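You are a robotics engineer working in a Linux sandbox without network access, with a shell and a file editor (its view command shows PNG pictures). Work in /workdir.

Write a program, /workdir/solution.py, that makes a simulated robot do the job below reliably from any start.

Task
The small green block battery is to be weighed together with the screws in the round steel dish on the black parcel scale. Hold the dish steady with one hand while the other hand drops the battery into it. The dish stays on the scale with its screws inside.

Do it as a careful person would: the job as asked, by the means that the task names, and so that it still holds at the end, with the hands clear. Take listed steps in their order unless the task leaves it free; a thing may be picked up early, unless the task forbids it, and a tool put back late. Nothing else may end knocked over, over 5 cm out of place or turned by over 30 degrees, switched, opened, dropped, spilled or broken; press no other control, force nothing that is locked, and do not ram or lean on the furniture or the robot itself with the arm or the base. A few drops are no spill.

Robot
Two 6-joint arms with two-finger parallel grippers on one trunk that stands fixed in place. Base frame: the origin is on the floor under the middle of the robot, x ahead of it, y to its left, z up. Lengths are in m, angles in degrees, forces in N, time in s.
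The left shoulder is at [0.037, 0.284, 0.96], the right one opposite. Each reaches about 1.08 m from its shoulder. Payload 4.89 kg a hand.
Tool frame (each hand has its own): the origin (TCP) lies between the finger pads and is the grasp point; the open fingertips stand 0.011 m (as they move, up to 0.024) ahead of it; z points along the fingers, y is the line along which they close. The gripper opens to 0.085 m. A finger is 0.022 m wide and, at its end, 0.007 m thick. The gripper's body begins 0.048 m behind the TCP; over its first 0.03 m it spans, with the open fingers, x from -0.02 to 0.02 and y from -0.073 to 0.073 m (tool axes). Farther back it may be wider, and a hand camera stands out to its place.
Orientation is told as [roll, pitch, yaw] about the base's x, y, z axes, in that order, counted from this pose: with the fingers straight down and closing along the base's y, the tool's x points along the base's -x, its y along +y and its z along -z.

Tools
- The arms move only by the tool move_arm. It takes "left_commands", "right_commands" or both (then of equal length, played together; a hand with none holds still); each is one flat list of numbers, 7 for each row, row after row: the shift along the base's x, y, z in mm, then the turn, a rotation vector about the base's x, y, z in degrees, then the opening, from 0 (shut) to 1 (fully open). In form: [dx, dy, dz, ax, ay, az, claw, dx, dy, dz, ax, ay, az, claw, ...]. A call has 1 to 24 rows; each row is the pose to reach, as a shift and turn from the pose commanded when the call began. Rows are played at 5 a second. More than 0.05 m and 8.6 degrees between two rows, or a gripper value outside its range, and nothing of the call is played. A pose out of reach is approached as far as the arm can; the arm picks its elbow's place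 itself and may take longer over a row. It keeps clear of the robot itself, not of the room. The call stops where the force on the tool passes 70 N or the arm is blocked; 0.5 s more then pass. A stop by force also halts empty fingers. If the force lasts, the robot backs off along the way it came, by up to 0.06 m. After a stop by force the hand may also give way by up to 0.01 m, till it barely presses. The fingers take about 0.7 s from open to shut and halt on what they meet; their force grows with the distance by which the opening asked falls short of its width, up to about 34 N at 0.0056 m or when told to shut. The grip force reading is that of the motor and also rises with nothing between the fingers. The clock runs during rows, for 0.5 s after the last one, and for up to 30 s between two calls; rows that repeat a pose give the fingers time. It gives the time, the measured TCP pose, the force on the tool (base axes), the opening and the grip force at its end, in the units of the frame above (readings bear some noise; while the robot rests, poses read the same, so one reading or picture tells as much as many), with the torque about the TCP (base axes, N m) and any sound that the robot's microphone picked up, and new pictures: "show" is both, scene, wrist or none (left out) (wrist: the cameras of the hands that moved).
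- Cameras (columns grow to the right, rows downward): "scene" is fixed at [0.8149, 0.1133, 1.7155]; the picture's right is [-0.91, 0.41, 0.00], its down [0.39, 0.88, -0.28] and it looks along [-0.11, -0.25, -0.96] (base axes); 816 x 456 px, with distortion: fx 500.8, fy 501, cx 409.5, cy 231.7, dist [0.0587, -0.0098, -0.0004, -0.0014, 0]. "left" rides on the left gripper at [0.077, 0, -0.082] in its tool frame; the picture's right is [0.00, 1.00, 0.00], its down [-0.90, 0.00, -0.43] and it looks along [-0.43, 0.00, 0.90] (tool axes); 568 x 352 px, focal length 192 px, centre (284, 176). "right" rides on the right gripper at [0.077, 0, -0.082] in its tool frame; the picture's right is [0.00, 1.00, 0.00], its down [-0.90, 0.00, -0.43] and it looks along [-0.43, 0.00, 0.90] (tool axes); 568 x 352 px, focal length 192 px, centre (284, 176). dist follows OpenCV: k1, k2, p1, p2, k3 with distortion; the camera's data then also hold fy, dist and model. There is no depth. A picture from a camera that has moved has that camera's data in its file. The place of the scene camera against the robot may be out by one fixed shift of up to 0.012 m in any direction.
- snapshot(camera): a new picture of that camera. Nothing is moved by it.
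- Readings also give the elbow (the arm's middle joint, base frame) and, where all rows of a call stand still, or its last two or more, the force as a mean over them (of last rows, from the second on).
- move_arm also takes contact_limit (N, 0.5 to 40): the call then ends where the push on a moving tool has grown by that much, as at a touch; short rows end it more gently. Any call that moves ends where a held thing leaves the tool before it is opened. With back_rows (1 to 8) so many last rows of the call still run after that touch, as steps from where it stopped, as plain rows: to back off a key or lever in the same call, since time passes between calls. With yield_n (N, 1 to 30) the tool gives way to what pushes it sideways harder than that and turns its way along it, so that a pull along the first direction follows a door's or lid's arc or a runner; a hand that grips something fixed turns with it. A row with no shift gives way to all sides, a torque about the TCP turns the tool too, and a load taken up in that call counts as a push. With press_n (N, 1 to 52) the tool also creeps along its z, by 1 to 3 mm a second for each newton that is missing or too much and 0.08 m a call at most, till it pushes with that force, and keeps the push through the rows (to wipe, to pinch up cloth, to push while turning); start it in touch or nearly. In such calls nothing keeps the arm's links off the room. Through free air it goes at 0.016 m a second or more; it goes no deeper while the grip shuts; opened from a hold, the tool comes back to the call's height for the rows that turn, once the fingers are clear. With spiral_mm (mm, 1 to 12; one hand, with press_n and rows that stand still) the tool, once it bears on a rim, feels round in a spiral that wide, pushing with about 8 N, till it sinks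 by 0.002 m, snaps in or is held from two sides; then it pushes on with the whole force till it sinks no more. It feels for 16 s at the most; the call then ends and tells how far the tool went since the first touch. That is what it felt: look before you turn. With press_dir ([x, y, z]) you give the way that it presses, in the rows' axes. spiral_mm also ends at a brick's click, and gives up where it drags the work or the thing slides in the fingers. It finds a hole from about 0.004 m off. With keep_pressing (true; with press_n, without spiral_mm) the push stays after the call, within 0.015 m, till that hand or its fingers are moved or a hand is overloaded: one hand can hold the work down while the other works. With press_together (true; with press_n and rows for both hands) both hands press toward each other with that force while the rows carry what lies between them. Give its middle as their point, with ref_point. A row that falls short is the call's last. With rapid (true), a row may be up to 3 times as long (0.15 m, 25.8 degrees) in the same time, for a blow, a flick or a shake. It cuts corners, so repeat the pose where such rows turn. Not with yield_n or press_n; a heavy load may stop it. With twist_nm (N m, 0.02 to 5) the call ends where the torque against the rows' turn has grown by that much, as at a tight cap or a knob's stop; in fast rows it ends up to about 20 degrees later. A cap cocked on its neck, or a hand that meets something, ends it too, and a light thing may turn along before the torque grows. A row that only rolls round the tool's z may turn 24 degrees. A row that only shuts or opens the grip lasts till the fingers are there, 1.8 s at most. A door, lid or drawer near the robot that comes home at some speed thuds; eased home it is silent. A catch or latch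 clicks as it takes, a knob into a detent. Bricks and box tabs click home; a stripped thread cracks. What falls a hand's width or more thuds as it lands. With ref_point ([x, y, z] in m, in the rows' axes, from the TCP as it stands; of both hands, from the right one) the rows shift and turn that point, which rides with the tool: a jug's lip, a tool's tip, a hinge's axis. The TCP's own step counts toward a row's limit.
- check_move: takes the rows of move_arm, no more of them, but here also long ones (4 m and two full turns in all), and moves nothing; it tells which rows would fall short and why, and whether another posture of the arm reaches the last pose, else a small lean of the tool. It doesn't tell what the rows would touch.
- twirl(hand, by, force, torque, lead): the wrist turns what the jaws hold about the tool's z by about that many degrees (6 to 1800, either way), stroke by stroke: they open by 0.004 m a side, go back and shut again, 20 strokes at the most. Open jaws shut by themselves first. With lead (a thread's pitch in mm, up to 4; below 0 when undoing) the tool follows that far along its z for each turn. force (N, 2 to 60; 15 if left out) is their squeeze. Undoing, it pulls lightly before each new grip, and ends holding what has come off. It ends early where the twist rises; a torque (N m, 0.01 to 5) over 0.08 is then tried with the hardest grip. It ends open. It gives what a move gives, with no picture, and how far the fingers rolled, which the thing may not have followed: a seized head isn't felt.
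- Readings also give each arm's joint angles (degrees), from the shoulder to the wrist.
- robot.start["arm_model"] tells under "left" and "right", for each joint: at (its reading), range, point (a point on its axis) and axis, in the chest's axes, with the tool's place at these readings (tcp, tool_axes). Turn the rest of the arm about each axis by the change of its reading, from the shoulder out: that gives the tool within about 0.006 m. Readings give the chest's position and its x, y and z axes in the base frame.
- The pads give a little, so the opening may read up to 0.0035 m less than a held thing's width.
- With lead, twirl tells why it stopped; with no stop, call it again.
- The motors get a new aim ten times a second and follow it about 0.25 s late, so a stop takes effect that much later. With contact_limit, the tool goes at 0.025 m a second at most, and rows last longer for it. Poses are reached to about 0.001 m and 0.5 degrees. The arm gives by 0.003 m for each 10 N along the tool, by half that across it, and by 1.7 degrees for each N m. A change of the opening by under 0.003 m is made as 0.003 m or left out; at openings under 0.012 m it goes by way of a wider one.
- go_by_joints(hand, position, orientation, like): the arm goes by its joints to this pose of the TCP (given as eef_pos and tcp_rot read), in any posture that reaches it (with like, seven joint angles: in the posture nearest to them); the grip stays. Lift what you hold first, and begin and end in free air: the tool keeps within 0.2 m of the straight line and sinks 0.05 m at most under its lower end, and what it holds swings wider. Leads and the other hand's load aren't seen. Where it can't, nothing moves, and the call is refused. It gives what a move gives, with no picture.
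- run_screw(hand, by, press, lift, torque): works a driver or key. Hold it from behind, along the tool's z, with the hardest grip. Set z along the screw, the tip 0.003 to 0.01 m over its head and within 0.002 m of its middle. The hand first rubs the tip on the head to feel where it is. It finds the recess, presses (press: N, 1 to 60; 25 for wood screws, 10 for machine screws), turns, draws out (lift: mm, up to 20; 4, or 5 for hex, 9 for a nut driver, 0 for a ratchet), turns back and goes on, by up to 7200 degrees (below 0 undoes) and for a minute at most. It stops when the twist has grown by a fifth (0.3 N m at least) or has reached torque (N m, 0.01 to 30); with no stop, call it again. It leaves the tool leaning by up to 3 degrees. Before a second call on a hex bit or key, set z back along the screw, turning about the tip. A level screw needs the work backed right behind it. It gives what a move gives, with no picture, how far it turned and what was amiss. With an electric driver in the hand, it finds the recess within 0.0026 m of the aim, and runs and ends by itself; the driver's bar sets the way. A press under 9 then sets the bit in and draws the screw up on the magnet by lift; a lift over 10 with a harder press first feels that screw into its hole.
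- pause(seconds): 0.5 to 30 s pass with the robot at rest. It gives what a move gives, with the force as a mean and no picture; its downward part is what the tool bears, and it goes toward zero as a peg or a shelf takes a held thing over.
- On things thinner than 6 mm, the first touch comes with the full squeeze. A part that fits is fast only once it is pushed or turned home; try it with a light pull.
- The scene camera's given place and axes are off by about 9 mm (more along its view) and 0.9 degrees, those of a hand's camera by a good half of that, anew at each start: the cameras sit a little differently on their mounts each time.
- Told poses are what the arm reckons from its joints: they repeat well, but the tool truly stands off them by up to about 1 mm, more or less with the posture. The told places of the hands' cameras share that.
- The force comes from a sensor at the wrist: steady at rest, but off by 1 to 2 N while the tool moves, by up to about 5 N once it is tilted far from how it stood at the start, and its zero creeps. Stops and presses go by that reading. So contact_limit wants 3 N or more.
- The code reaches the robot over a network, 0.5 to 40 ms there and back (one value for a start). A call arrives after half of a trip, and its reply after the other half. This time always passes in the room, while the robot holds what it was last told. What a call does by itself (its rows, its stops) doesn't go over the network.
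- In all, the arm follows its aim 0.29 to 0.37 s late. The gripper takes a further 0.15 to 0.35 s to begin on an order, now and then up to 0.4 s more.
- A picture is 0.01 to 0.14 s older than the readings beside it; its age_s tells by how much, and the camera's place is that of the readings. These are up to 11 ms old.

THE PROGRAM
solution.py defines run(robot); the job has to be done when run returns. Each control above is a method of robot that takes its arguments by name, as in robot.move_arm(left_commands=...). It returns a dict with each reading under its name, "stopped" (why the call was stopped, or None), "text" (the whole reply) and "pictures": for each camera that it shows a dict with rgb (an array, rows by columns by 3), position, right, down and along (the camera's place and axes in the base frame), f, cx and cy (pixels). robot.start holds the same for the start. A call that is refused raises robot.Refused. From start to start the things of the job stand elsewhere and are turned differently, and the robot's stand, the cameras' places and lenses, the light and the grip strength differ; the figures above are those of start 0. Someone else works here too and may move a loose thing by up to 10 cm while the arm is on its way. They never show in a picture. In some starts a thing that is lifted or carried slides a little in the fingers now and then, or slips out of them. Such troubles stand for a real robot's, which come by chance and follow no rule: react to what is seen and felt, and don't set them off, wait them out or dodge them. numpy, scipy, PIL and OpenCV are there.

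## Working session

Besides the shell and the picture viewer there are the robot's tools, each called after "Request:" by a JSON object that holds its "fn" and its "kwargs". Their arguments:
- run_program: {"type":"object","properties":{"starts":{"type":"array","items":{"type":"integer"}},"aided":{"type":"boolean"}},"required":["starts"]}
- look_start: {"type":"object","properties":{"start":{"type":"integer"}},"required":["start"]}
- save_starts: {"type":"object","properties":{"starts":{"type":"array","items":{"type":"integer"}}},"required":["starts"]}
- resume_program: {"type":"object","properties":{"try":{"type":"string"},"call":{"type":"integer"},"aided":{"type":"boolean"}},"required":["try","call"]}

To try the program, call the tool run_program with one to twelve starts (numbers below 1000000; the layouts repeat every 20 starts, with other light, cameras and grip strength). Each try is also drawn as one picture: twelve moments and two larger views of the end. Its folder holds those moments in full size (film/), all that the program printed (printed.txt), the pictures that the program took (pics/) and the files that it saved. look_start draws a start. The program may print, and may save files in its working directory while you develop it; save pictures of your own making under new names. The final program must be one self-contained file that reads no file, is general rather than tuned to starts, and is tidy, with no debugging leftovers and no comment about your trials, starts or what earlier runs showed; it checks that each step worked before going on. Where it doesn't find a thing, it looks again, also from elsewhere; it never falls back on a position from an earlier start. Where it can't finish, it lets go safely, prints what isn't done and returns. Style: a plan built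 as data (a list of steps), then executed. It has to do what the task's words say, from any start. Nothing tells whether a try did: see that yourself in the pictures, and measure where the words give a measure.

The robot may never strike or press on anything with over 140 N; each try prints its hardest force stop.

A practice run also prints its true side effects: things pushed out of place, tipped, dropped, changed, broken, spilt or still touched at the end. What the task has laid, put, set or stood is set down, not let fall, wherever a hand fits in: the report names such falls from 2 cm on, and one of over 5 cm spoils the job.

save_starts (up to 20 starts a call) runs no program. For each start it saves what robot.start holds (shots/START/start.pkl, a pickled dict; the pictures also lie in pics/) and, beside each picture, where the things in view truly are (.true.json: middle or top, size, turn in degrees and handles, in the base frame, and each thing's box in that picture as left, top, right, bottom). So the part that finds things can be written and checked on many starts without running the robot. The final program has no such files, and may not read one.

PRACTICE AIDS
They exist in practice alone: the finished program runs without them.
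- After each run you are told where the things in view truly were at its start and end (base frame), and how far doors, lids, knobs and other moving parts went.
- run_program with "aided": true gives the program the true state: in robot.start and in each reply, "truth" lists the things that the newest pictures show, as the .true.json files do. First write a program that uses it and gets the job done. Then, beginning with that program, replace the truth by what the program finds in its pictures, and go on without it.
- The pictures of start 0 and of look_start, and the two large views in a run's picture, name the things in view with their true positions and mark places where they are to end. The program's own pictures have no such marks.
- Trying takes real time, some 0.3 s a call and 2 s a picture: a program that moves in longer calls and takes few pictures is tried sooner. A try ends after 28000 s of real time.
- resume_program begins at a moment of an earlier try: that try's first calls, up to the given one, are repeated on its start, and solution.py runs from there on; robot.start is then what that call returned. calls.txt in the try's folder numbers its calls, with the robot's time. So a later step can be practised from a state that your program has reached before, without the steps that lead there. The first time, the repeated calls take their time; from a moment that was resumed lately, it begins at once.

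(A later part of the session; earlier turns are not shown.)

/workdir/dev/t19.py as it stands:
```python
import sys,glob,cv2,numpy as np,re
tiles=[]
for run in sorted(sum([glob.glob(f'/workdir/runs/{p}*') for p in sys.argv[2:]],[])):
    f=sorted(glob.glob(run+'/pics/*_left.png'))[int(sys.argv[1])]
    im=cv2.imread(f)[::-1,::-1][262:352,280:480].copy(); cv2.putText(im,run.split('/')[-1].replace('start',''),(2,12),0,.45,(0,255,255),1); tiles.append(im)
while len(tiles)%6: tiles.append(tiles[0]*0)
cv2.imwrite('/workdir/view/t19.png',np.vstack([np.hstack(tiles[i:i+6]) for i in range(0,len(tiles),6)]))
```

Request:
{"fn": "run_program", "kwargs": {"starts": [120,121,122,123,124,125,126,127,128,129]}}

```text
start 120: the program ran to its end; ended at 56 s after 43 calls; force stops 0; side effects: none; picture: runs/021_start120/film.png
truly, at the start (base frame, m): steel parts dish middle [0.898, 0.1, 0.789], turned -90.0 degrees; block battery middle [0.837, -0.24, 0.774], turned 35.0 degrees; parcel scale tare button middle [0.794, 0.045, 0.769], slid to -0.0 (shut 0.0, open 0.002); case screw middle [0.88, 0.088, 0.786], turned 10.0 degrees; case screw middle [0.908, 0.12, 0.786], turned -70.0 degrees; parcel scale middle [0.88, 0.1, 0.759], turned -90.0 degrees; case screw middle [0.918, 0.082, 0.786], turned 125.0 degrees
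truly, at the end (base frame, m): steel parts dish middle [0.898, 0.1, 0.789], turned -90.0 degrees; block battery middle [0.869, 0.117, 0.806], turned 46.0 degrees; parcel scale tare button middle [0.794, 0.045, 0.769], slid to -0.0 (shut 0.0, open 0.002); case screw middle [0.88, 0.088, 0.786], turned 10.0 degrees; case screw middle [0.918, 0.082, 0.786], turned 125.0 degrees; parcel scale middle [0.88, 0.1, 0.759], turned -90.0 degrees; case screw middle [0.908, 0.12, 0.786], turned -70.0 degrees; hard drive middle [1.092, 0.165, 0.76], turned -89.0 degrees; patch lead middle [1.103, 0.359, 0.753]; hard drive middle [1.093, 0.034, 0.76], turned -91.0 degrees; hard drive middle [1.092, -0.095, 0.76], turned -89.0 degrees; cross screwdriver middle [1.035, -0.255, 0.765], turned -86.0 degrees
truly, parts that move: parcel scale tare button slides from 0 (shut) to 2 (open) mm: -0 at the start, -0 to -0 on the way, -0 at the end; label print button slides from 0 (shut) to 2 (open) mm: -0 at the start, -0 to -0 on the way, -0 at the end; cable test button slides from 0 (shut) to 2 (open) mm: -0 at the start, -0 to -0 on the way, -0 at the end; dock clone button slides from 0 (shut) to 2 (open) mm: -0 at the start, -0 to -0 on the way, -0 at the end; dock test button slides from 0 (shut) to 2 (open) mm: -0 at the start, -0 to -0 on the way, -0 at the end; dock erase button slides from 0 (shut) to 2 (open) mm: -0 at the start, -0 to -0 on the way, -0 at the end
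Done: the battery lies in the dish on the scale.

start 121: the program ran to its end; ended at 55 s after 41 calls; force stops 0; side effects: none; picture: runs/021_start121/film.png
truly, at the start (base frame, m): steel parts dish middle [0.898, 0.1, 0.789], turned -90.0 degrees; block battery middle [0.801, -0.078, 0.774], turned 82.0 degrees; parcel scale tare button middle [0.794, 0.045, 0.769], slid to -0.0 (shut 0.0, open 0.002); case screw middle [0.88, 0.088, 0.786], turned 10.0 degrees; parcel scale middle [0.88, 0.1, 0.759], turned -90.0 degrees
truly, at the end (base frame, m): steel parts dish middle [0.897, 0.102, 0.789], turned -91.0 degrees; block battery middle [0.886, 0.068, 0.806], turned 32.0 degrees; parcel scale tare button middle [0.794, 0.045, 0.769], slid to -0.0 (shut 0.0, open 0.002); case screw middle [0.879, 0.09, 0.786], turned 9.0 degrees; case screw middle [0.907, 0.122, 0.786], turned -71.0 degrees; case screw middle [0.917, 0.084, 0.786], turned 124.0 degrees; parcel scale middle [0.88, 0.1, 0.759], turned -90.0 degrees; hard drive middle [1.092, 0.165, 0.76], turned -89.0 degrees; hard drive middle [1.092, -0.095, 0.76], turned -89.0 degrees; hard drive middle [1.093, 0.034, 0.76], turned -91.0 degrees; cross screwdriver middle [1.035, -0.255, 0.765], turned -86.0 degrees; patch lead middle [1.103, 0.359, 0.753]; right patch plug middle [1.168, 0.26, 0.757], turned -90.0 degrees
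truly, parts that move: parcel scale tare button slides from 0 (shut) to 2 (open) mm: -0 at the start, -0 to -0 on the way, -0 at the end; dock clone button slides from 0 (shut) to 2 (open) mm: -0 at the start, -0 to -0 on the way, -0 at the end; label print button slides from 0 (shut) to 2 (open) mm: -0 at the start, -0 to -0 on the way, -0 at the end; cable test button slides from 0 (shut) to 2 (open) mm: -0 at the start, -0 to -0 on the way, -0 at the end; dock test button slides from 0 (shut) to 2 (open) mm: -0 at the start, -0 to -0 on the way, -0 at the end; dock erase button slides from 0 (shut) to 2 (open) mm: -0 at the start, -0 to -0 on the way, -0 at the end; cable tester power switch slides from 0 (shut) to 12 (open) mm: 0 at the start, 0 to 0 on the way, 0 at the end
Done: the battery lies in the dish on the scale.

start 122: the program ran to its end; ended at 54 s after 41 calls; force stops 0; side effects: none; picture: runs/021_start122/film.png
truly, at the start (base frame, m): steel parts dish middle [0.898, 0.05, 0.789], turned -90.0 degrees; block battery middle [0.984, -0.299, 0.774], turned -178.0 degrees
truly, at the end (base frame, m): steel parts dish middle [0.898, 0.051, 0.789], turned -90.0 degrees; block battery middle [0.889, 0.018, 0.806], turned -150.0 degrees; parcel scale tare button middle [0.794, -0.005, 0.769], slid to -0.0 (shut 0.0, open 0.002); case screw middle [0.88, 0.039, 0.786], turned 10.0 degrees; case screw middle [0.918, 0.033, 0.786], turned 125.0 degrees; parcel scale middle [0.88, 0.05, 0.759], turned -90.0 degrees; case screw middle [0.908, 0.071, 0.786], turned -70.0 degrees; hard drive middle [1.093, -0.016, 0.76], turned -91.0 degrees; hard drive middle [1.092, 0.115, 0.76], turned -89.0 degrees; hard drive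 middle [1.092, -0.145, 0.76], turned -89.0 degrees; patch lead middle [1.103, 0.309, 0.753]; cross screwdriver middle [1.035, -0.305, 0.765], turned -86.0 degrees; right patch plug middle [1.168, 0.21, 0.757], turned -90.0 degrees; left patch plug middle [1.168, 0.31, 0.757], turned -90.0 degrees
truly, parts that move: parcel scale tare button slides from 0 (shut) to 2 (open) mm: -0 at the start, -0 to -0 on the way, -0 at the end; label print button slides from 0 (shut) to 2 (open) mm: -0 at the start, -0 to -0 on the way, -0 at the end; dock clone button slides from 0 (shut) to 2 (open) mm: -0 at the start, -0 to -0 on the way, -0 at the end; cable test button slides from 0 (shut) to 2 (open) mm: -0 at the start, -0 to -0 on the way, -0 at the end; dock erase button slides from 0 (shut) to 2 (open) mm: -0 at the start, -0 to -0 on the way, -0 at the end; dock test button slides from 0 (shut) to 2 (open) mm: -0 at the start, -0 to -0 on the way, -0 at the end
Done: the battery lies in the dish on the scale.

start 123: the program ran to its end; ended at 57 s after 41 calls; force stops 0; side effects: none; picture: runs/021_start123/film.png
truly, at the start (base frame, m): steel parts dish middle [0.948, 0.05, 0.789], turned -90.0 degrees; block battery middle [0.882, -0.293, 0.774], turned -90.0 degrees; parcel scale tare button middle [0.844, -0.005, 0.769], slid to -0.0 (shut 0.0, open 0.002); parcel scale middle [0.93, 0.05, 0.759], turned -90.0 degrees
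truly, at the end (base frame, m): steel parts dish middle [0.948, 0.052, 0.789], turned -90.0 degrees; block battery middle [0.942, 0.017, 0.806], turned -46.0 degrees; parcel scale tare button middle [0.844, -0.005, 0.769], slid to -0.0 (shut 0.0, open 0.002); case screw middle [0.93, 0.04, 0.786], turned 10.0 degrees; case screw middle [0.968, 0.034, 0.786], turned 125.0 degrees; case screw middle [0.958, 0.072, 0.786], turned -70.0 degrees; parcel scale middle [0.93, 0.05, 0.759], turned -90.0 degrees; hard drive middle [1.142, -0.145, 0.76], turned -89.0 degrees; hard drive middle [1.142, 0.115, 0.76], turned -89.0 degrees; hard drive middle [1.143, -0.016, 0.76], turned -91.0 degrees; cross screwdriver middle [1.085, -0.305, 0.765], turned -86.0 degrees; patch lead middle [1.153, 0.309, 0.753]; right patch plug middle [1.218, 0.21, 0.757], turned -90.0 degrees
truly, parts that move: parcel scale tare button slides from 0 (shut) to 2 (open) mm: -0 at the start, -0 to -0 on the way, -0 at the end; label print button slides from 0 (shut) to 2 (open) mm: -0 at the start, -0 to -0 on the way, -0 at the end; dock clone button slides from 0 (shut) to 2 (open) mm: -0 at the start, -0 to -0 on the way, -0 at the end; cable test button slides from 0 (shut) to 2 (open) mm: -0 at the start, -0 to -0 on the way, -0 at the end; dock test button slides from 0 (shut) to 2 (open) mm: -0 at the start, -0 to -0 on the way, -0 at the end; dock erase button slides from 0 (shut) to 2 (open) mm: -0 at the start, -0 to -0 on the way, -0 at the end; cable tester power switch slides from 0 (shut) to 12 (open) mm: 0 at the start, 0 to 0 on the way, 0 at the end
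Done: the battery lies in the dish on the scale.

start 124: the program ran to its end; ended at 79 s after 56 calls; force stops 0; side effects: none; picture: runs/021_start124/film.png
truly, at the start (base frame, m): steel parts dish middle [0.948, 0.1, 0.789], turned -90.0 degrees; block battery middle [0.847, -0.207, 0.774], turned -85.0 degrees
truly, at the end (base frame, m): steel parts dish middle [0.947, 0.102, 0.789], turned -90.0 degrees; block battery middle [0.941, 0.069, 0.806], turned 30.0 degrees; parcel scale tare button middle [0.844, 0.045, 0.769], slid to -0.0 (shut 0.0, open 0.002); case screw middle [0.929, 0.09, 0.786], turned 10.0 degrees; case screw middle [0.958, 0.122, 0.786], turned -70.0 degrees; case screw middle [0.967, 0.084, 0.786], turned 125.0 degrees; parcel scale middle [0.93, 0.1, 0.759], turned -90.0 degrees; hard drive middle [1.142, 0.165, 0.76], turned -89.0 degrees; hard drive middle [1.142, -0.095, 0.76], turned -89.0 degrees; hard drive middle [1.143, 0.034, 0.76], turned -91.0 degrees; cross screwdriver middle [1.085, -0.255, 0.765], turned -86.0 degrees; patch lead middle [1.153, 0.359, 0.753]; right patch plug middle [1.218, 0.26, 0.757], turned -90.0 degrees
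truly, parts that move: parcel scale tare button slides from 0 (shut) to 2 (open) mm: -0 at the start, -0 to -0 on the way, -0 at the end; dock clone button slides from 0 (shut) to 2 (open) mm: -0 at the start, -0 to -0 on the way, -0 at the end; label print button slides from 0 (shut) to 2 (open) mm: -0 at the start, -0 to -0 on the way, -0 at the end; cable test button slides from 0 (shut) to 2 (open) mm: -0 at the start, -0 to -0 on the way, -0 at the end; dock test button slides from 0 (shut) to 2 (open) mm: -0 at the start, -0 to -0 on the way, -0 at the end; dock erase button slides from 0 (shut) to 2 (open) mm: -0 at the start, -0 to -0 on the way, -0 at the end; cable tester power switch slides from 0 (shut) to 12 (open) mm: 0 at the start, 0 to 0 on the way, 0 at the end
Could not carry the battery over the dish: the battery slipped out of the fingers.
Done: the battery lies in the dish on the scale.

start 125: the program ran to its end; ended at 56 s after 43 calls; force stops 0; side effects: none; picture: runs/021_start125/film.png
truly, at the start (base frame, m): steel parts dish middle [0.948, 0.1, 0.789], turned -90.0 degrees; block battery middle [1.029, -0.015, 0.774], turned 0.0 degrees
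truly, at the end (base frame, m): steel parts dish middle [0.949, 0.101, 0.789], turned -89.0 degrees; block battery middle [0.93, 0.117, 0.806], turned 31.0 degrees; parcel scale tare button middle [0.844, 0.045, 0.769], slid to -0.0 (shut 0.0, open 0.002); case screw middle [0.959, 0.122, 0.786], turned -69.0 degrees; parcel scale middle [0.93, 0.1, 0.759], turned -90.0 degrees; hard drive middle [1.142, 0.165, 0.76], turned -89.0 degrees; patch lead middle [1.153, 0.359, 0.753]; hard drive middle [1.143, 0.034, 0.76], turned -91.0 degrees; hard drive middle [1.142, -0.095, 0.76], turned -89.0 degrees; cross screwdriver middle [1.085, -0.255, 0.765], turned -86.0 degrees; right patch plug middle [1.218, 0.26, 0.757], turned -90.0 degrees
truly, parts that move: parcel scale tare button slides from 0 (shut) to 2 (open) mm: -0 at the start, -0 to -0 on the way, -0 at the end; label print button slides from 0 (shut) to 2 (open) mm: -0 at the start, -0 to -0 on the way, -0 at the end; dock clone button slides from 0 (shut) to 2 (open) mm: -0 at the start, -0 to -0 on the way, -0 at the end; cable test button slides from 0 (shut) to 2 (open) mm: -0 at the start, -0 to -0 on the way, -0 at the end; dock test button slides from 0 (shut) to 2 (open) mm: -0 at the start, -0 to -0 on the way, -0 at the end
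Done: the battery lies in the dish on the scale.

start 126: the program ran to its end; ended at 58 s after 42 calls; force stops 0; side effects: none; picture: runs/021_start126/film.png
truly, at the start (base frame, m): steel parts dish middle [0.948, 0.1, 0.789], turned -90.0 degrees; block battery middle [1.017, -0.325, 0.774], turned 179.0 degrees
truly, at the end (base frame, m): steel parts dish middle [0.948, 0.101, 0.789], turned -90.0 degrees; block battery middle [0.918, 0.115, 0.806], turned -135.0 degrees; parcel scale tare button middle [0.844, 0.045, 0.769], slid to -0.0 (shut 0.0, open 0.002); case screw middle [0.958, 0.121, 0.786], turned -70.0 degrees; case screw middle [0.968, 0.083, 0.786], turned 125.0 degrees; parcel scale middle [0.93, 0.1, 0.759], turned -90.0 degrees; hard drive middle [1.142, 0.165, 0.76], turned -89.0 degrees; patch lead middle [1.153, 0.359, 0.753]; hard drive middle [1.143, 0.034, 0.76], turned -91.0 degrees; hard drive middle [1.142, -0.095, 0.76], turned -89.0 degrees; cross screwdriver middle [1.085, -0.255, 0.765], turned -86.0 degrees
truly, parts that move: parcel scale tare button slides from 0 (shut) to 2 (open) mm: -0 at the start, -0 to -0 on the way, -0 at the end; label print button slides from 0 (shut) to 2 (open) mm: -0 at the start, -0 to -0 on the way, -0 at the end; dock clone button slides from 0 (shut) to 2 (open) mm: -0 at the start, -0 to -0 on the way, -0 at the end; cable test button slides from 0 (shut) to 2 (open) mm: -0 at the start, -0 to -0 on the way, -0 at the end; dock erase button slides from 0 (shut) to 2 (open) mm: -0 at the start, -0 to -0 on the way, -0 at the end; dock test button slides from 0 (shut) to 2 (open) mm: -0 at the start, -0 to -0 on the way, -0 at the end
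Done: the battery lies in the dish on the scale.

start 127: the program ran to its end; ended at 57 s after 43 calls; force stops 0; side effects: none; picture: runs/021_start127/film.png
truly, at the start (base frame, m): steel parts dish middle [0.998, 0.1, 0.789], turned -90.0 degrees; block battery middle [0.964, -0.16, 0.774], turned 62.0 degrees
truly, at the end (base frame, m): steel parts dish middle [0.999, 0.1, 0.789], turned -89.0 degrees; block battery middle [0.988, 0.065, 0.806], turned 13.0 degrees; parcel scale tare button middle [0.894, 0.045, 0.769], slid to -0.0 (shut 0.0, open 0.002); case screw middle [0.981, 0.088, 0.786], turned 11.0 degrees; case screw middle [1.009, 0.121, 0.786], turned -69.0 degrees; parcel scale middle [0.98, 0.1, 0.759], turned -90.0 degrees; case screw middle [1.019, 0.083, 0.786], turned 126.0 degrees; hard drive middle [1.192, 0.165, 0.76], turned -89.0 degrees; patch lead middle [1.203, 0.359, 0.753]; hard drive middle [1.192, -0.095, 0.76], turned -89.0 degrees; cross screwdriver middle [1.135, -0.255, 0.765], turned -86.0 degrees; hard drive middle [1.193, 0.034, 0.76], turned -91.0 degrees
truly, parts that move: parcel scale tare button slides from 0 (shut) to 2 (open) mm: -0 at the start, -0 to -0 on the way, -0 at the end; label print button slides from 0 (shut) to 2 (open) mm: -0 at the start, -0 to -0 on the way, -0 at the end; cable test button slides from 0 (shut) to 2 (open) mm: -0 at the start, -0 to -0 on the way, -0 at the end; dock clone button slides from 0 (shut) to 2 (open) mm: -0 at the start, -0 to -0 on the way, -0 at the end; dock test button slides from 0 (shut) to 2 (open) mm: -0 at the start, -0 to -0 on the way, -0 at the end; dock erase button slides from 0 (shut) to 2 (open) mm: -0 at the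 start, -0 to -0 on the way, -0 at the end
Done: the battery lies in the dish on the scale.

start 128: the program ran to its end; ended at 60 s after 45 calls; force stops 0; side effects: none; picture: runs/021_start128/film.png
truly, at the start (base frame, m): steel parts dish middle [0.998, 0.1, 0.789], turned -90.0 degrees; block battery middle [0.896, -0.193, 0.774], turned -75.0 degrees; parcel scale tare button middle [0.894, 0.045, 0.769], slid to -0.0 (shut 0.0, open 0.002)
truly, at the end (base frame, m): steel parts dish middle [1.0, 0.1, 0.789], turned -88.0 degrees; block battery middle [0.962, 0.082, 0.806], turned -62.0 degrees; parcel scale tare button middle [0.894, 0.045, 0.769], slid to -0.0 (shut 0.0, open 0.002); case screw middle [0.983, 0.087, 0.786], turned 12.0 degrees; case screw middle [1.009, 0.12, 0.786], turned -68.0 degrees; parcel scale middle [0.98, 0.1, 0.759], turned -90.0 degrees; case screw middle [1.021, 0.082, 0.786], turned 127.0 degrees; hard drive middle [1.192, 0.165, 0.76], turned -89.0 degrees; patch lead middle [1.203, 0.359, 0.753]; hard drive middle [1.193, 0.034, 0.76], turned -91.0 degrees; hard drive middle [1.192, -0.095, 0.76], turned -89.0 degrees; cross screwdriver middle [1.135, -0.255, 0.765], turned -86.0 degrees
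truly, parts that move: parcel scale tare button slides from 0 (shut) to 2 (open) mm: -0 at the start, -0 to -0 on the way, -0 at the end; label print button slides from 0 (shut) to 2 (open) mm: -0 at the start, -0 to -0 on the way, -0 at the end; cable test button slides from 0 (shut) to 2 (open) mm: -0 at the start, -0 to -0 on the way, -0 at the end; dock clone button slides from 0 (shut) to 2 (open) mm: -0 at the start, -0 to -0 on the way, -0 at the end
Done: the battery lies in the dish on the scale.

start 129: the program ran to its end; ended at 57 s after 43 calls; force stops 0; side effects: none; picture: runs/021_start129/film.png
truly, at the start (base frame, m): steel parts dish middle [0.948, 0.15, 0.789], turned -90.0 degrees; block battery middle [0.819, 0.003, 0.774], turned 81.0 degrees
truly, at the end (base frame, m): steel parts dish middle [0.947, 0.15, 0.789], turned -91.0 degrees; block battery middle [0.91, 0.128, 0.806], turned 123.0 degrees; parcel scale tare button middle [0.844, 0.095, 0.769], slid to -0.0 (shut 0.0, open 0.002); case screw middle [0.957, 0.17, 0.786], turned -71.0 degrees; case screw middle [0.929, 0.139, 0.786], turned 9.0 degrees; parcel scale middle [0.93, 0.15, 0.759], turned -90.0 degrees; case screw middle [0.966, 0.132, 0.786], turned 124.0 degrees; hard drive middle [1.142, 0.215, 0.76], turned -89.0 degrees; patch lead middle [1.153, 0.409, 0.753]; cross screwdriver middle [1.085, -0.205, 0.765], turned -86.0 degrees; hard drive middle [1.142, -0.045, 0.76], turned -89.0 degrees; hard drive middle [1.143, 0.084, 0.76], turned -91.0 degrees; right patch plug middle [1.218, 0.31, 0.757], turned -90.0 degrees
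truly, parts that move: parcel scale tare button slides from 0 (shut) to 2 (open) mm: -0 at the start, -0 to -0 on the way, -0 at the end; label print button slides from 0 (shut) to 2 (open) mm: -0 at the start, -0 to -0 on the way, -0 at the end; cable test button slides from 0 (shut) to 2 (open) mm: -0 at the start, -0 to -0 on the way, -0 at the end; dock clone button slides from 0 (shut) to 2 (open) mm: -0 at the start, -0 to -0 on the way, -0 at the end; dock test button slides from 0 (shut) to 2 (open) mm: -0 at the start, -0 to -0 on the way, -0 at the end
Done: the battery lies in the dish on the scale.
```

Request:
{"fn": "run_program", "kwargs": {"starts": [130,131,132,133,134,135,136,137,138,139]}}

```text
start 130: the program ran to its end; ended at 55 s after 41 calls; force stops 0; side effects: none; picture: runs/022_start130/film.png
truly, at the start (base frame, m): steel parts dish middle [0.948, 0.05, 0.789], turned -90.0 degrees; block battery middle [0.872, -0.322, 0.774], turned 81.0 degrees; parcel scale tare button middle [0.844, -0.005, 0.769], slid to -0.0 (shut 0.0, open 0.002)
truly, at the end (base frame, m): steel parts dish middle [0.95, 0.051, 0.789], turned -88.0 degrees; block battery middle [0.944, 0.016, 0.806], turned 133.0 degrees; parcel scale tare button middle [0.844, -0.005, 0.769], slid to -0.0 (shut 0.0, open 0.002); case screw middle [0.933, 0.038, 0.786], turned 13.0 degrees; case screw middle [0.971, 0.034, 0.786], turned 128.0 degrees; case screw middle [0.96, 0.071, 0.786], turned -68.0 degrees; parcel scale middle [0.93, 0.05, 0.759], turned -90.0 degrees; hard drive middle [1.142, -0.145, 0.76], turned -89.0 degrees; hard drive middle [1.142, 0.115, 0.76], turned -89.0 degrees; hard drive middle [1.143, -0.016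, 0.76], turned -91.0 degrees; cross screwdriver middle [1.085, -0.305, 0.765], turned -86.0 degrees; patch lead middle [1.153, 0.309, 0.753]; right patch plug middle [1.218, 0.21, 0.757], turned -90.0 degrees
truly, parts that move: parcel scale tare button slides from 0 (shut) to 2 (open) mm: -0 at the start, -0 to -0 on the way, -0 at the end; label print button slides from 0 (shut) to 2 (open) mm: -0 at the start, -0 to -0 on the way, -0 at the end; dock clone button slides from 0 (shut) to 2 (open) mm: -0 at the start, -0 to -0 on the way, -0 at the end; cable tester power switch slides from 0 (shut) to 12 (open) mm: 0 at the start, 0 to 0 on the way, 0 at the end; cable test button slides from 0 (shut) to 2 (open) mm: -0 at the start, -0 to -0 on the way, -0 at the end
Done: the battery lies in the dish on the scale.

start 131: the program ran to its end; ended at 54 s after 41 calls; force stops 0; side effects: none; picture: runs/022_start131/film.png
truly, at the start (base frame, m): steel parts dish middle [0.948, 0.15, 0.789], turned -90.0 degrees; block battery middle [0.982, -0.081, 0.774], turned 64.0 degrees
truly, at the end (base frame, m): steel parts dish middle [0.947, 0.151, 0.789], turned -91.0 degrees; block battery middle [0.938, 0.119, 0.806], turned 33.0 degrees; parcel scale tare button middle [0.844, 0.095, 0.769], slid to -0.0 (shut 0.0, open 0.002); case screw middle [0.957, 0.171, 0.786], turned -71.0 degrees; case screw middle [0.929, 0.139, 0.786], turned 9.0 degrees; parcel scale middle [0.93, 0.15, 0.759], turned -90.0 degrees; case screw middle [0.967, 0.133, 0.786], turned 124.0 degrees; hard drive middle [1.142, 0.215, 0.76], turned -88.0 degrees; cross screwdriver middle [1.085, -0.205, 0.765], turned -86.0 degrees; hard drive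 middle [1.142, -0.045, 0.76], turned -89.0 degrees; patch lead middle [1.152, 0.409, 0.753]; hard drive middle [1.143, 0.084, 0.76], turned -91.0 degrees; right patch plug middle [1.218, 0.31, 0.757], turned -90.0 degrees
truly, parts that move: parcel scale tare button slides from 0 (shut) to 2 (open) mm: -0 at the start, -0 to -0 on the way, -0 at the end; dock clone button slides from 0 (shut) to 2 (open) mm: -0 at the start, -0 to -0 on the way, -0 at the end; label print button slides from 0 (shut) to 2 (open) mm: -0 at the start, -0 to -0 on the way, -0 at the end; cable test button slides from 0 (shut) to 2 (open) mm: -0 at the start, -0 to -0 on the way, -0 at the end; dock test button slides from 0 (shut) to 2 (open) mm: -0 at the start, -0 to -0 on the way, -0 at the end; dock erase button slides from 0 (shut) to 2 (open) mm: -0 at the start, -0 to -0 on the way, -0 at the end
Done: the battery lies in the dish on the scale.

start 132: the program ran to its end; ended at 53 s after 43 calls; force stops 0; side effects: none; picture: runs/022_start132/film.png
truly, at the start (base frame, m): steel parts dish middle [0.898, 0.1, 0.789], turned -90.0 degrees; block battery middle [0.993, -0.114, 0.774], turned 105.0 degrees; parcel scale middle [0.88, 0.1, 0.759], turned -90.0 degrees; parcel scale tare button middle [0.794, 0.045, 0.769], slid to -0.0 (shut 0.0, open 0.002)
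truly, at the end (base frame, m): steel parts dish middle [0.897, 0.1, 0.789], turned -91.0 degrees; block battery middle [0.894, 0.071, 0.806], turned 119.0 degrees; parcel scale tare button middle [0.794, 0.045, 0.769], slid to -0.0 (shut 0.0, open 0.002); case screw middle [0.879, 0.088, 0.786], turned 9.0 degrees; case screw middle [0.917, 0.081, 0.786], turned 124.0 degrees; case screw middle [0.907, 0.12, 0.786], turned -71.0 degrees; parcel scale middle [0.88, 0.1, 0.759], turned -90.0 degrees; hard drive middle [1.092, 0.165, 0.76], turned -89.0 degrees; hard drive middle [1.092, -0.095, 0.76], turned -89.0 degrees; hard drive middle [1.093, 0.034, 0.76], turned -91.0 degrees; cross screwdriver middle [1.035, -0.255, 0.765], turned -86.0 degrees; patch lead middle [1.103, 0.359, 0.753]; right patch plug middle [1.168, 0.26, 0.757], turned -90.0 degrees
truly, parts that move: parcel scale tare button slides from 0 (shut) to 2 (open) mm: -0 at the start, -0 to -0 on the way, -0 at the end; label print button slides from 0 (shut) to 2 (open) mm: -0 at the start, -0 to -0 on the way, -0 at the end; cable test button slides from 0 (shut) to 2 (open) mm: -0 at the start, -0 to -0 on the way, -0 at the end; dock clone button slides from 0 (shut) to 2 (open) mm: -0 at the start, -0 to -0 on the way, -0 at the end; dock test button slides from 0 (shut) to 2 (open) mm: -0 at the start, -0 to -0 on the way, -0 at the end; dock erase button slides from 0 (shut) to 2 (open) mm: -0 at the start, -0 to -0 on the way, -0 at the end
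Done: the battery lies in the dish on the scale.

start 133: the program ran to its end; ended at 56 s after 43 calls; force stops 0; side effects: none; picture: runs/022_start133/film.png
truly, at the start (base frame, m): steel parts dish middle [0.948, 0.15, 0.789], turned -90.0 degrees; block battery middle [0.869, -0.062, 0.774], turned -98.0 degrees; parcel scale tare button middle [0.844, 0.095, 0.769], slid to -0.0 (shut 0.0, open 0.002)
truly, at the end (base frame, m): steel parts dish middle [0.947, 0.151, 0.789], turned -91.0 degrees; block battery middle [0.944, 0.116, 0.806], turned -147.0 degrees; parcel scale tare button middle [0.844, 0.095, 0.769], slid to -0.0 (shut 0.0, open 0.002); case screw middle [0.958, 0.171, 0.786], turned -71.0 degrees; case screw middle [0.929, 0.139, 0.786], turned 9.0 degrees; parcel scale middle [0.93, 0.15, 0.759], turned -90.0 degrees; case screw middle [0.967, 0.133, 0.786], turned 124.0 degrees; hard drive middle [1.142, 0.215, 0.76], turned -88.0 degrees; cross screwdriver middle [1.085, -0.205, 0.765], turned -86.0 degrees; hard drive middle [1.142, -0.045, 0.76], turned -89.0 degrees; patch lead middle [1.152, 0.409, 0.753]; hard drive middle [1.143, 0.084, 0.76], turned -91.0 degrees; right patch plug middle [1.218, 0.31, 0.757], turned -90.0 degrees
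truly, parts that move: parcel scale tare button slides from 0 (shut) to 2 (open) mm: -0 at the start, -0 to -0 on the way, -0 at the end; dock test button slides from 0 (shut) to 2 (open) mm: -0 at the start, -0 to -0 on the way, -0 at the end; label print button slides from 0 (shut) to 2 (open) mm: -0 at the start, -0 to -0 on the way, -0 at the end; dock clone button slides from 0 (shut) to 2 (open) mm: -0 at the start, -0 to -0 on the way, -0 at the end; cable test button slides from 0 (shut) to 2 (open) mm: -0 at the start, -0 to -0 on the way, -0 at the end; dock erase button slides from 0 (shut) to 2 (open) mm: -0 at the start, -0 to -0 on the way, -0 at the end
Done: the battery lies in the dish on the scale.

start 134: the program ran to its end; ended at 60 s after 45 calls; force stops 0; side effects: none; picture: runs/022_start134/film.png
truly, at the start (base frame, m): steel parts dish middle [0.998, 0.05, 0.789], turned -90.0 degrees; block battery middle [0.951, -0.132, 0.774], turned -44.0 degrees
truly, at the end (base frame, m): steel parts dish middle [1.0, 0.05, 0.789], turned -88.0 degrees; block battery middle [0.962, 0.034, 0.806], turned -65.0 degrees; parcel scale tare button middle [0.894, -0.005, 0.769], slid to -0.0 (shut 0.0, open 0.002); case screw middle [0.982, 0.037, 0.786], turned 12.0 degrees; case screw middle [1.009, 0.07, 0.786], turned -68.0 degrees; parcel scale middle [0.98, 0.05, 0.759], turned -90.0 degrees; case screw middle [1.02, 0.032, 0.786], turned 127.0 degrees; hard drive middle [1.192, 0.115, 0.76], turned -89.0 degrees; patch lead middle [1.203, 0.309, 0.753]; hard drive middle [1.193, -0.016, 0.76], turned -91.0 degrees; hard drive middle [1.192, -0.145, 0.76], turned -89.0 degrees; cross screwdriver middle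 [1.135, -0.305, 0.765], turned -86.0 degrees
truly, parts that move: parcel scale tare button slides from 0 (shut) to 2 (open) mm: -0 at the start, -0 to -0 on the way, -0 at the end; label print button slides from 0 (shut) to 2 (open) mm: -0 at the start, -0 to -0 on the way, -0 at the end; cable test button slides from 0 (shut) to 2 (open) mm: -0 at the start, -0 to -0 on the way, -0 at the end; dock clone button slides from 0 (shut) to 2 (open) mm: -0 at the start, -0 to -0 on the way, -0 at the end; dock test button slides from 0 (shut) to 2 (open) mm: -0 at the start, -0 to -0 on the way, -0 at the end; dock erase button slides from 0 (shut) to 2 (open) mm: -0 at the start, -0 to -0 on the way, -0 at the end
Done: the battery lies in the dish on the scale.

start 135: the program ran to its end; ended at 51 s after 41 calls; force stops 0; side effects: none; picture: runs/022_start135/film.png
truly, at the start (base frame, m): steel parts dish middle [0.898, 0.1, 0.789], turned -90.0 degrees; block battery middle [0.87, -0.042, 0.774], turned 66.0 degrees; parcel scale tare button middle [0.794, 0.045, 0.769], slid to -0.0 (shut 0.0, open 0.002)
truly, at the end (base frame, m): steel parts dish middle [0.897, 0.101, 0.789], turned -91.0 degrees; block battery middle [0.891, 0.068, 0.806], turned 62.0 degrees; parcel scale tare button middle [0.794, 0.045, 0.769], slid to -0.0 (shut 0.0, open 0.002); case screw middle [0.878, 0.089, 0.786], turned 9.0 degrees; case screw middle [0.907, 0.121, 0.786], turned -71.0 degrees; case screw middle [0.916, 0.083, 0.786], turned 124.0 degrees; parcel scale middle [0.88, 0.1, 0.759], turned -90.0 degrees; hard drive middle [1.092, -0.095, 0.76], turned -89.0 degrees; hard drive middle [1.092, 0.165, 0.76], turned -89.0 degrees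; cross screwdriver middle [1.035, -0.255, 0.765], turned -86.0 degrees; hard drive middle [1.093, 0.034, 0.76], turned -91.0 degrees; patch lead middle [1.103, 0.359, 0.753]; right patch plug middle [1.168, 0.26, 0.757], turned -90.0 degrees; usb stick middle [1.1, -0.27, 0.754], turned -80.0 degrees
truly, parts that move: parcel scale tare button slides from 0 (shut) to 2 (open) mm: -0 at the start, -0 to -0 on the way, -0 at the end; label print button slides from 0 (shut) to 2 (open) mm: -0 at the start, -0 to -0 on the way, -0 at the end; cable test button slides from 0 (shut) to 2 (open) mm: -0 at the start, -0 to -0 on the way, -0 at the end; dock clone button slides from 0 (shut) to 2 (open) mm: -0 at the start, -0 to -0 on the way, -0 at the end
Done: the battery lies in the dish on the scale.

start 136: the program ran to its end; ended at 56 s after 41 calls; force stops 0; side effects: none; picture: runs/022_start136/film.png
truly, at the start (base frame, m): steel parts dish middle [0.948, 0.1, 0.789], turned -90.0 degrees; block battery middle [0.879, -0.229, 0.774], turned -32.0 degrees
truly, at the end (base frame, m): steel parts dish middle [0.948, 0.101, 0.789], turned -90.0 degrees; block battery middle [0.938, 0.069, 0.806], turned 31.0 degrees; parcel scale tare button middle [0.844, 0.045, 0.769], slid to -0.0 (shut 0.0, open 0.002); case screw middle [0.93, 0.09, 0.786], turned 10.0 degrees; case screw middle [0.958, 0.121, 0.786], turned -70.0 degrees; case screw middle [0.968, 0.083, 0.786], turned 125.0 degrees; parcel scale middle [0.93, 0.1, 0.759], turned -90.0 degrees; hard drive middle [1.142, 0.165, 0.76], turned -89.0 degrees; hard drive middle [1.142, -0.095, 0.76], turned -89.0 degrees; hard drive middle [1.143, 0.034, 0.76], turned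 -91.0 degrees; cross screwdriver middle [1.085, -0.255, 0.765], turned -86.0 degrees; patch lead middle [1.153, 0.359, 0.753]; right patch plug middle [1.218, 0.26, 0.757], turned -90.0 degrees
truly, parts that move: parcel scale tare button slides from 0 (shut) to 2 (open) mm: -0 at the start, -0 to -0 on the way, -0 at the end; label print button slides from 0 (shut) to 2 (open) mm: -0 at the start, -0 to -0 on the way, -0 at the end; cable test button slides from 0 (shut) to 2 (open) mm: -0 at the start, -0 to -0 on the way, -0 at the end; dock clone button slides from 0 (shut) to 2 (open) mm: -0 at the start, -0 to -0 on the way, -0 at the end; dock test button slides from 0 (shut) to 2 (open) mm: -0 at the start, -0 to -0 on the way, -0 at the end; dock erase button slides from 0 (shut) to 2 (open) mm: -0 at the start, -0 to -0 on the way, -0 at the end
Done: the battery lies in the dish on the scale.

start 137: the program ran to its end; ended at 53 s after 41 calls; force stops 0; side effects: none; picture: runs/022_start137/film.png
truly, at the start (base frame, m): steel parts dish middle [0.948, 0.15, 0.789], turned -90.0 degrees; block battery middle [0.899, -0.083, 0.774], turned -74.0 degrees; parcel scale tare button middle [0.844, 0.095, 0.769], slid to -0.0 (shut 0.0, open 0.002); case screw middle [0.93, 0.138, 0.786], turned 10.0 degrees; parcel scale middle [0.93, 0.15, 0.759], turned -90.0 degrees; case screw middle [0.958, 0.17, 0.786], turned -70.0 degrees
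truly, at the end (base frame, m): steel parts dish middle [0.948, 0.153, 0.789], turned -90.0 degrees; block battery middle [0.911, 0.129, 0.806], turned -57.0 degrees; parcel scale tare button middle [0.844, 0.095, 0.769], slid to -0.0 (shut 0.0, open 0.002); case screw middle [0.958, 0.173, 0.786], turned -70.0 degrees; case screw middle [0.93, 0.141, 0.786], turned 10.0 degrees; parcel scale middle [0.93, 0.15, 0.759], turned -90.0 degrees; case screw middle [0.968, 0.135, 0.786], turned 125.0 degrees; hard drive middle [1.142, 0.215, 0.76], turned -89.0 degrees; patch lead middle [1.153, 0.409, 0.753]; hard drive middle [1.142, -0.045, 0.76], turned -89.0 degrees; cross screwdriver middle [1.085, -0.205, 0.765], turned -86.0 degrees; hard drive middle [1.143, 0.084, 0.76], turned -91.0 degrees; right patch plug middle [1.218, 0.31, 0.757], turned -90.0 degrees
truly, parts that move: parcel scale tare button slides from 0 (shut) to 2 (open) mm: -0 at the start, -0 to -0 on the way, -0 at the end; dock clone button slides from 0 (shut) to 2 (open) mm: -0 at the start, -0 to -0 on the way, -0 at the end; label print button slides from 0 (shut) to 2 (open) mm: -0 at the start, -0 to -0 on the way, -0 at the end; cable test button slides from 0 (shut) to 2 (open) mm: -0 at the start, -0 to -0 on the way, -0 at the end; dock test button slides from 0 (shut) to 2 (open) mm: -0 at the start, -0 to -0 on the way, -0 at the end
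Done: the battery lies in the dish on the scale.

start 138: the program ran to its end; ended at 59 s after 42 calls; force stops 0; side effects: none; picture: runs/022_start138/film.png
truly, at the start (base frame, m): steel parts dish middle [0.948, 0.15, 0.789], turned -90.0 degrees; block battery middle [0.866, -0.231, 0.774], turned 125.0 degrees; parcel scale tare button middle [0.844, 0.095, 0.769], slid to -0.0 (shut 0.0, open 0.002)
truly, at the end (base frame, m): steel parts dish middle [0.948, 0.151, 0.789], turned -90.0 degrees; block battery middle [0.906, 0.127, 0.806], turned 123.0 degrees; parcel scale tare button middle [0.844, 0.095, 0.769], slid to -0.0 (shut 0.0, open 0.002); case screw middle [0.958, 0.171, 0.786], turned -70.0 degrees; case screw middle [0.929, 0.139, 0.786], turned 10.0 degrees; parcel scale middle [0.93, 0.15, 0.759], turned -90.0 degrees; case screw middle [0.967, 0.133, 0.786], turned 125.0 degrees; hard drive middle [1.142, 0.215, 0.76], turned -89.0 degrees; patch lead middle [1.153, 0.409, 0.753]; hard drive middle [1.142, -0.045, 0.76], turned -89.0 degrees; cross screwdriver middle [1.085, -0.205, 0.765], turned -86.0 degrees; hard drive middle [1.143, 0.084, 0.76], turned -91.0 degrees; right patch plug middle [1.218, 0.31, 0.757], turned -90.0 degrees
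truly, parts that move: parcel scale tare button slides from 0 (shut) to 2 (open) mm: -0 at the start, -0 to -0 on the way, -0 at the end; label print button slides from 0 (shut) to 2 (open) mm: -0 at the start, -0 to -0 on the way, -0 at the end; cable test button slides from 0 (shut) to 2 (open) mm: -0 at the start, -0 to -0 on the way, -0 at the end; dock clone button slides from 0 (shut) to 2 (open) mm: -0 at the start, -0 to -0 on the way, -0 at the end; dock erase button slides from 0 (shut) to 2 (open) mm: -0 at the start, -0 to -0 on the way, -0 at the end; dock test button slides from 0 (shut) to 2 (open) mm: -0 at the start, -0 to -0 on the way, -0 at the end
Done: the battery lies in the dish on the scale.

start 139: the program ran to its end; ended at 53 s after 41 calls; force stops 0; side effects: none; picture: runs/022_start139/film.png
truly, at the start (base frame, m): steel parts dish middle [0.898, 0.1, 0.789], turned -90.0 degrees; block battery middle [0.767, -0.176, 0.774], turned 31.0 degrees
truly, at the end (base frame, m): steel parts dish middle [0.897, 0.102, 0.789], turned -90.0 degrees; block battery middle [0.892, 0.071, 0.806], turned 47.0 degrees; parcel scale tare button middle [0.794, 0.045, 0.769], slid to -0.0 (shut 0.0, open 0.002); case screw middle [0.879, 0.09, 0.786], turned 10.0 degrees; case screw middle [0.917, 0.084, 0.786], turned 125.0 degrees; case screw middle [0.908, 0.122, 0.786], turned -70.0 degrees; parcel scale middle [0.88, 0.1, 0.759], turned -90.0 degrees; hard drive middle [1.092, -0.095, 0.76], turned -89.0 degrees; hard drive middle [1.093, 0.034, 0.76], turned -91.0 degrees; hard drive middle [1.092, 0.165, 0.76], turned -89.0 degrees; cross screwdriver middle [1.035, -0.255, 0.765], turned -86.0 degrees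; patch lead middle [1.103, 0.359, 0.753]
truly, parts that move: parcel scale tare button slides from 0 (shut) to 2 (open) mm: -0 at the start, -0 to -0 on the way, -0 at the end; cable test button slides from 0 (shut) to 2 (open) mm: -0 at the start, -0 to -0 on the way, -0 at the end; dock clone button slides from 0 (shut) to 2 (open) mm: -0 at the start, -0 to -0 on the way, -0 at the end; label print button slides from 0 (shut) to 2 (open) mm: -0 at the start, -0 to -0 on the way, -0 at the end; dock test button slides from 0 (shut) to 2 (open) mm: -0 at the start, -0 to -0 on the way, -0 at the end; dock erase button slides from 0 (shut) to 2 (open) mm: -0 at the start, -0 to -0 on the way, -0 at the end
Done: the battery lies in the dish on the scale.
```

```bash
cd /workdir/dev; python3 t19.py -2 021 022; cp ../view/t19.png ../view/t19a.png;  python3 t19.py -1 021 022; python3 -c "
import cv2,numpy as np
cv2.imwrite('/workdir/view/t19.png',np.vstack([cv2.imread('/workdir/view/t19a.png'),cv2.imread('/workdir/view/t19.png')]))"
```

```text
(no output)
```

View /workdir/view/t19.png

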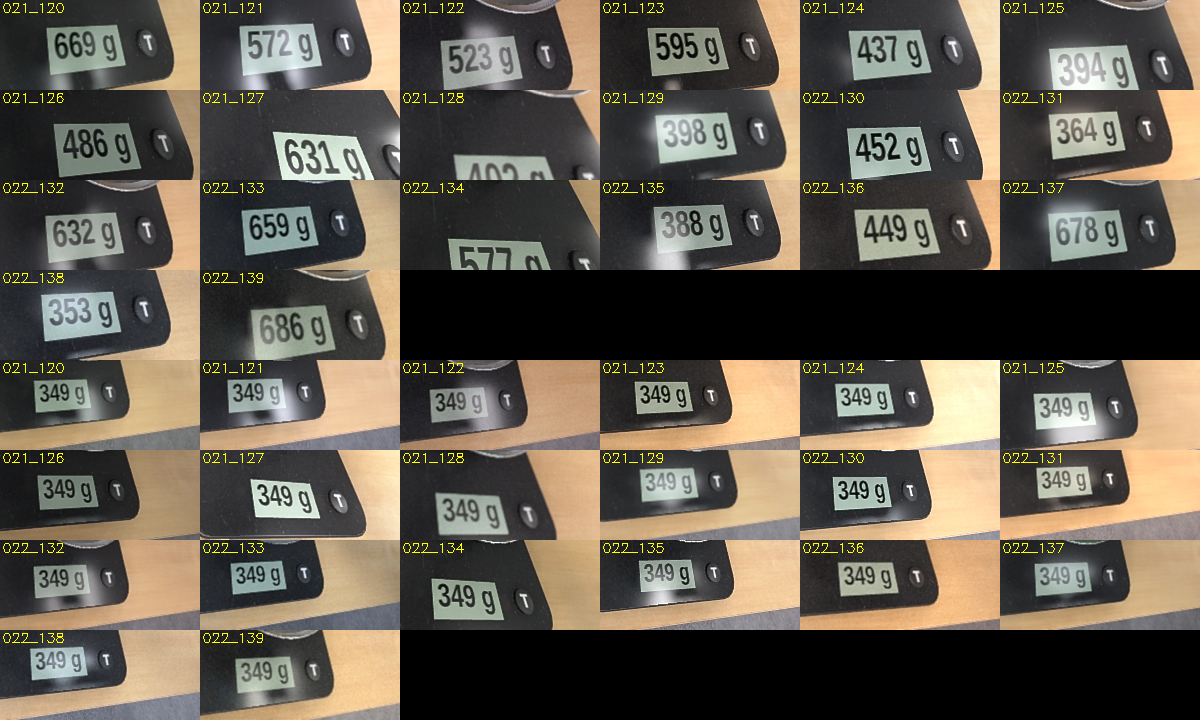

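View /workdir/runs/021_start124/film.png

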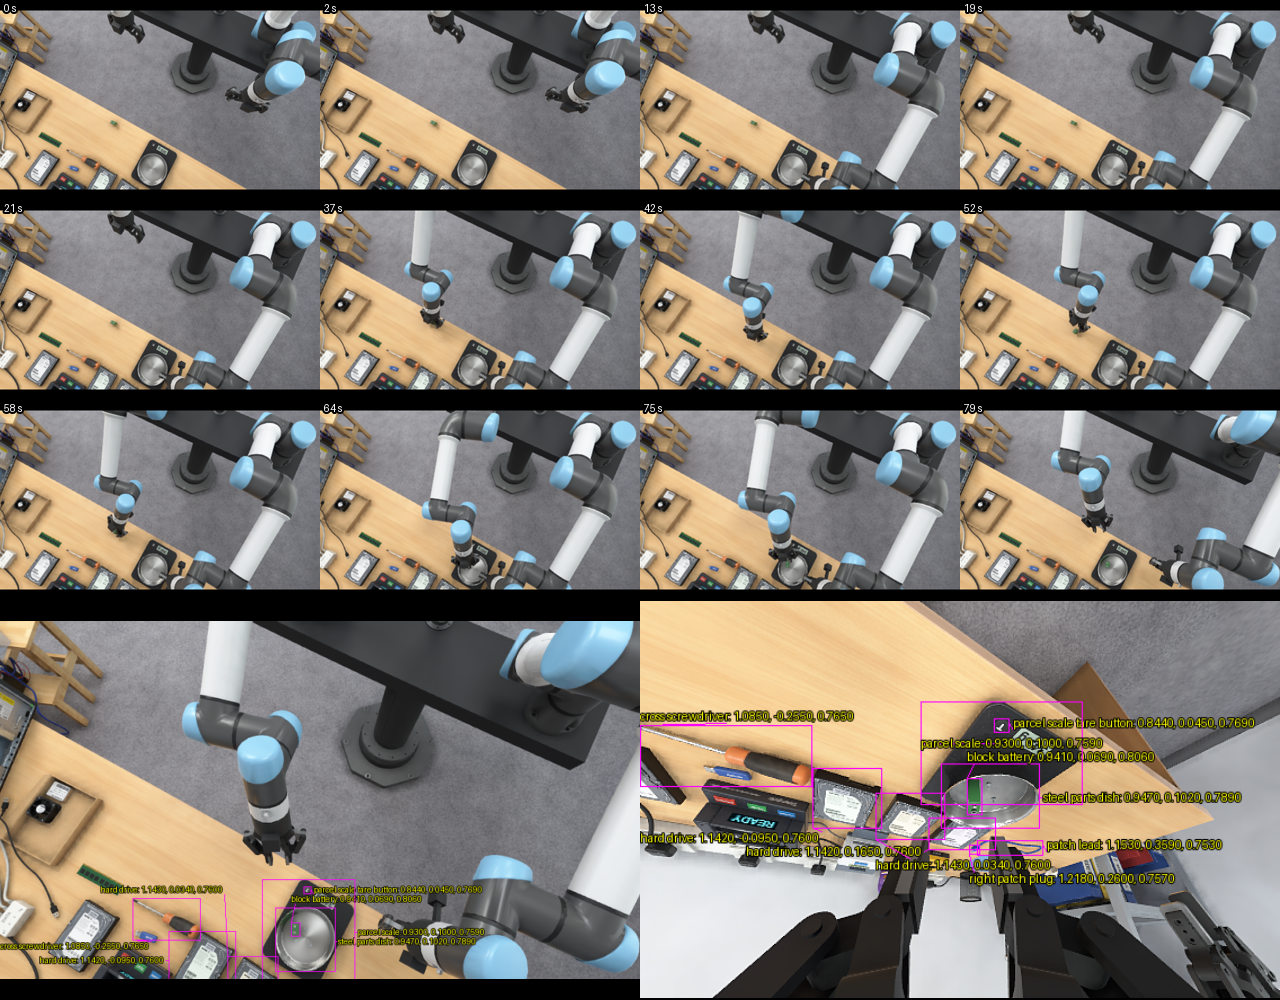

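```bash
cd /workdir; md5sum solution.py runs/021_start120/solution.py runs/022_start139/solution.py; grep -nE "open\(|truth|pickle|_SEED|development|import " solution.py; grep -n "#" solution.py | grep -v -- "-----"; awk 'length>120' solution.py | wc -l; cat runs/02[12]_*/printed.txt | sort | uniq -c
```

```text
0286f35dfe34d56da18077d30066448d  solution.py
0286f35dfe34d56da18077d30066448d  runs/021_start120/solution.py
0286f35dfe34d56da18077d30066448d  runs/022_start139/solution.py
7:from functools import cached_property, lru_cache
8:from itertools import combinations, cycle, product
9:from typing import Callable, NamedTuple
11:import cv2
12:import numpy as np
13:from scipy.ndimage import map_coordinates, maximum_filter, median_filter
14:from scipy.optimize import least_squares
15:from scipy.spatial import cKDTree
16:from scipy.spatial.transform import Rotation
22:# The things. The desk's height only seeds the search; the dish's rim then gives the real one.
34:# The handling.
38:TIP_DEPTHS = (0.027, 0.02, 0.013)           # fingertips under the battery's top
39:TIP_ADVANCES = (0.012, 0.004, -0.008)       # fingertips beyond the battery's middle
292:# Edges of a finger pad in mm from the middle of its gap: start, end, the brighter side, samples.
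548:    width: float        # of the battery between the shut fingers
549:    opening: float      # on the way there
827:        self.see_rim_again([hand.look()], 0.0, least_match=0.25)        # a pinched dish is not quite level
987:    mend: Callable = None       # what to do after a setback
988:    resume: Callable = None     # the step to go on from after a setback, if not this one
989:    fetches: bool = False       # not needed once the battery lies in the dish
0
      1 Could not carry the battery over the dish: the battery slipped out of the fingers.
     20 Done: the battery lies in the dish on the scale.
```

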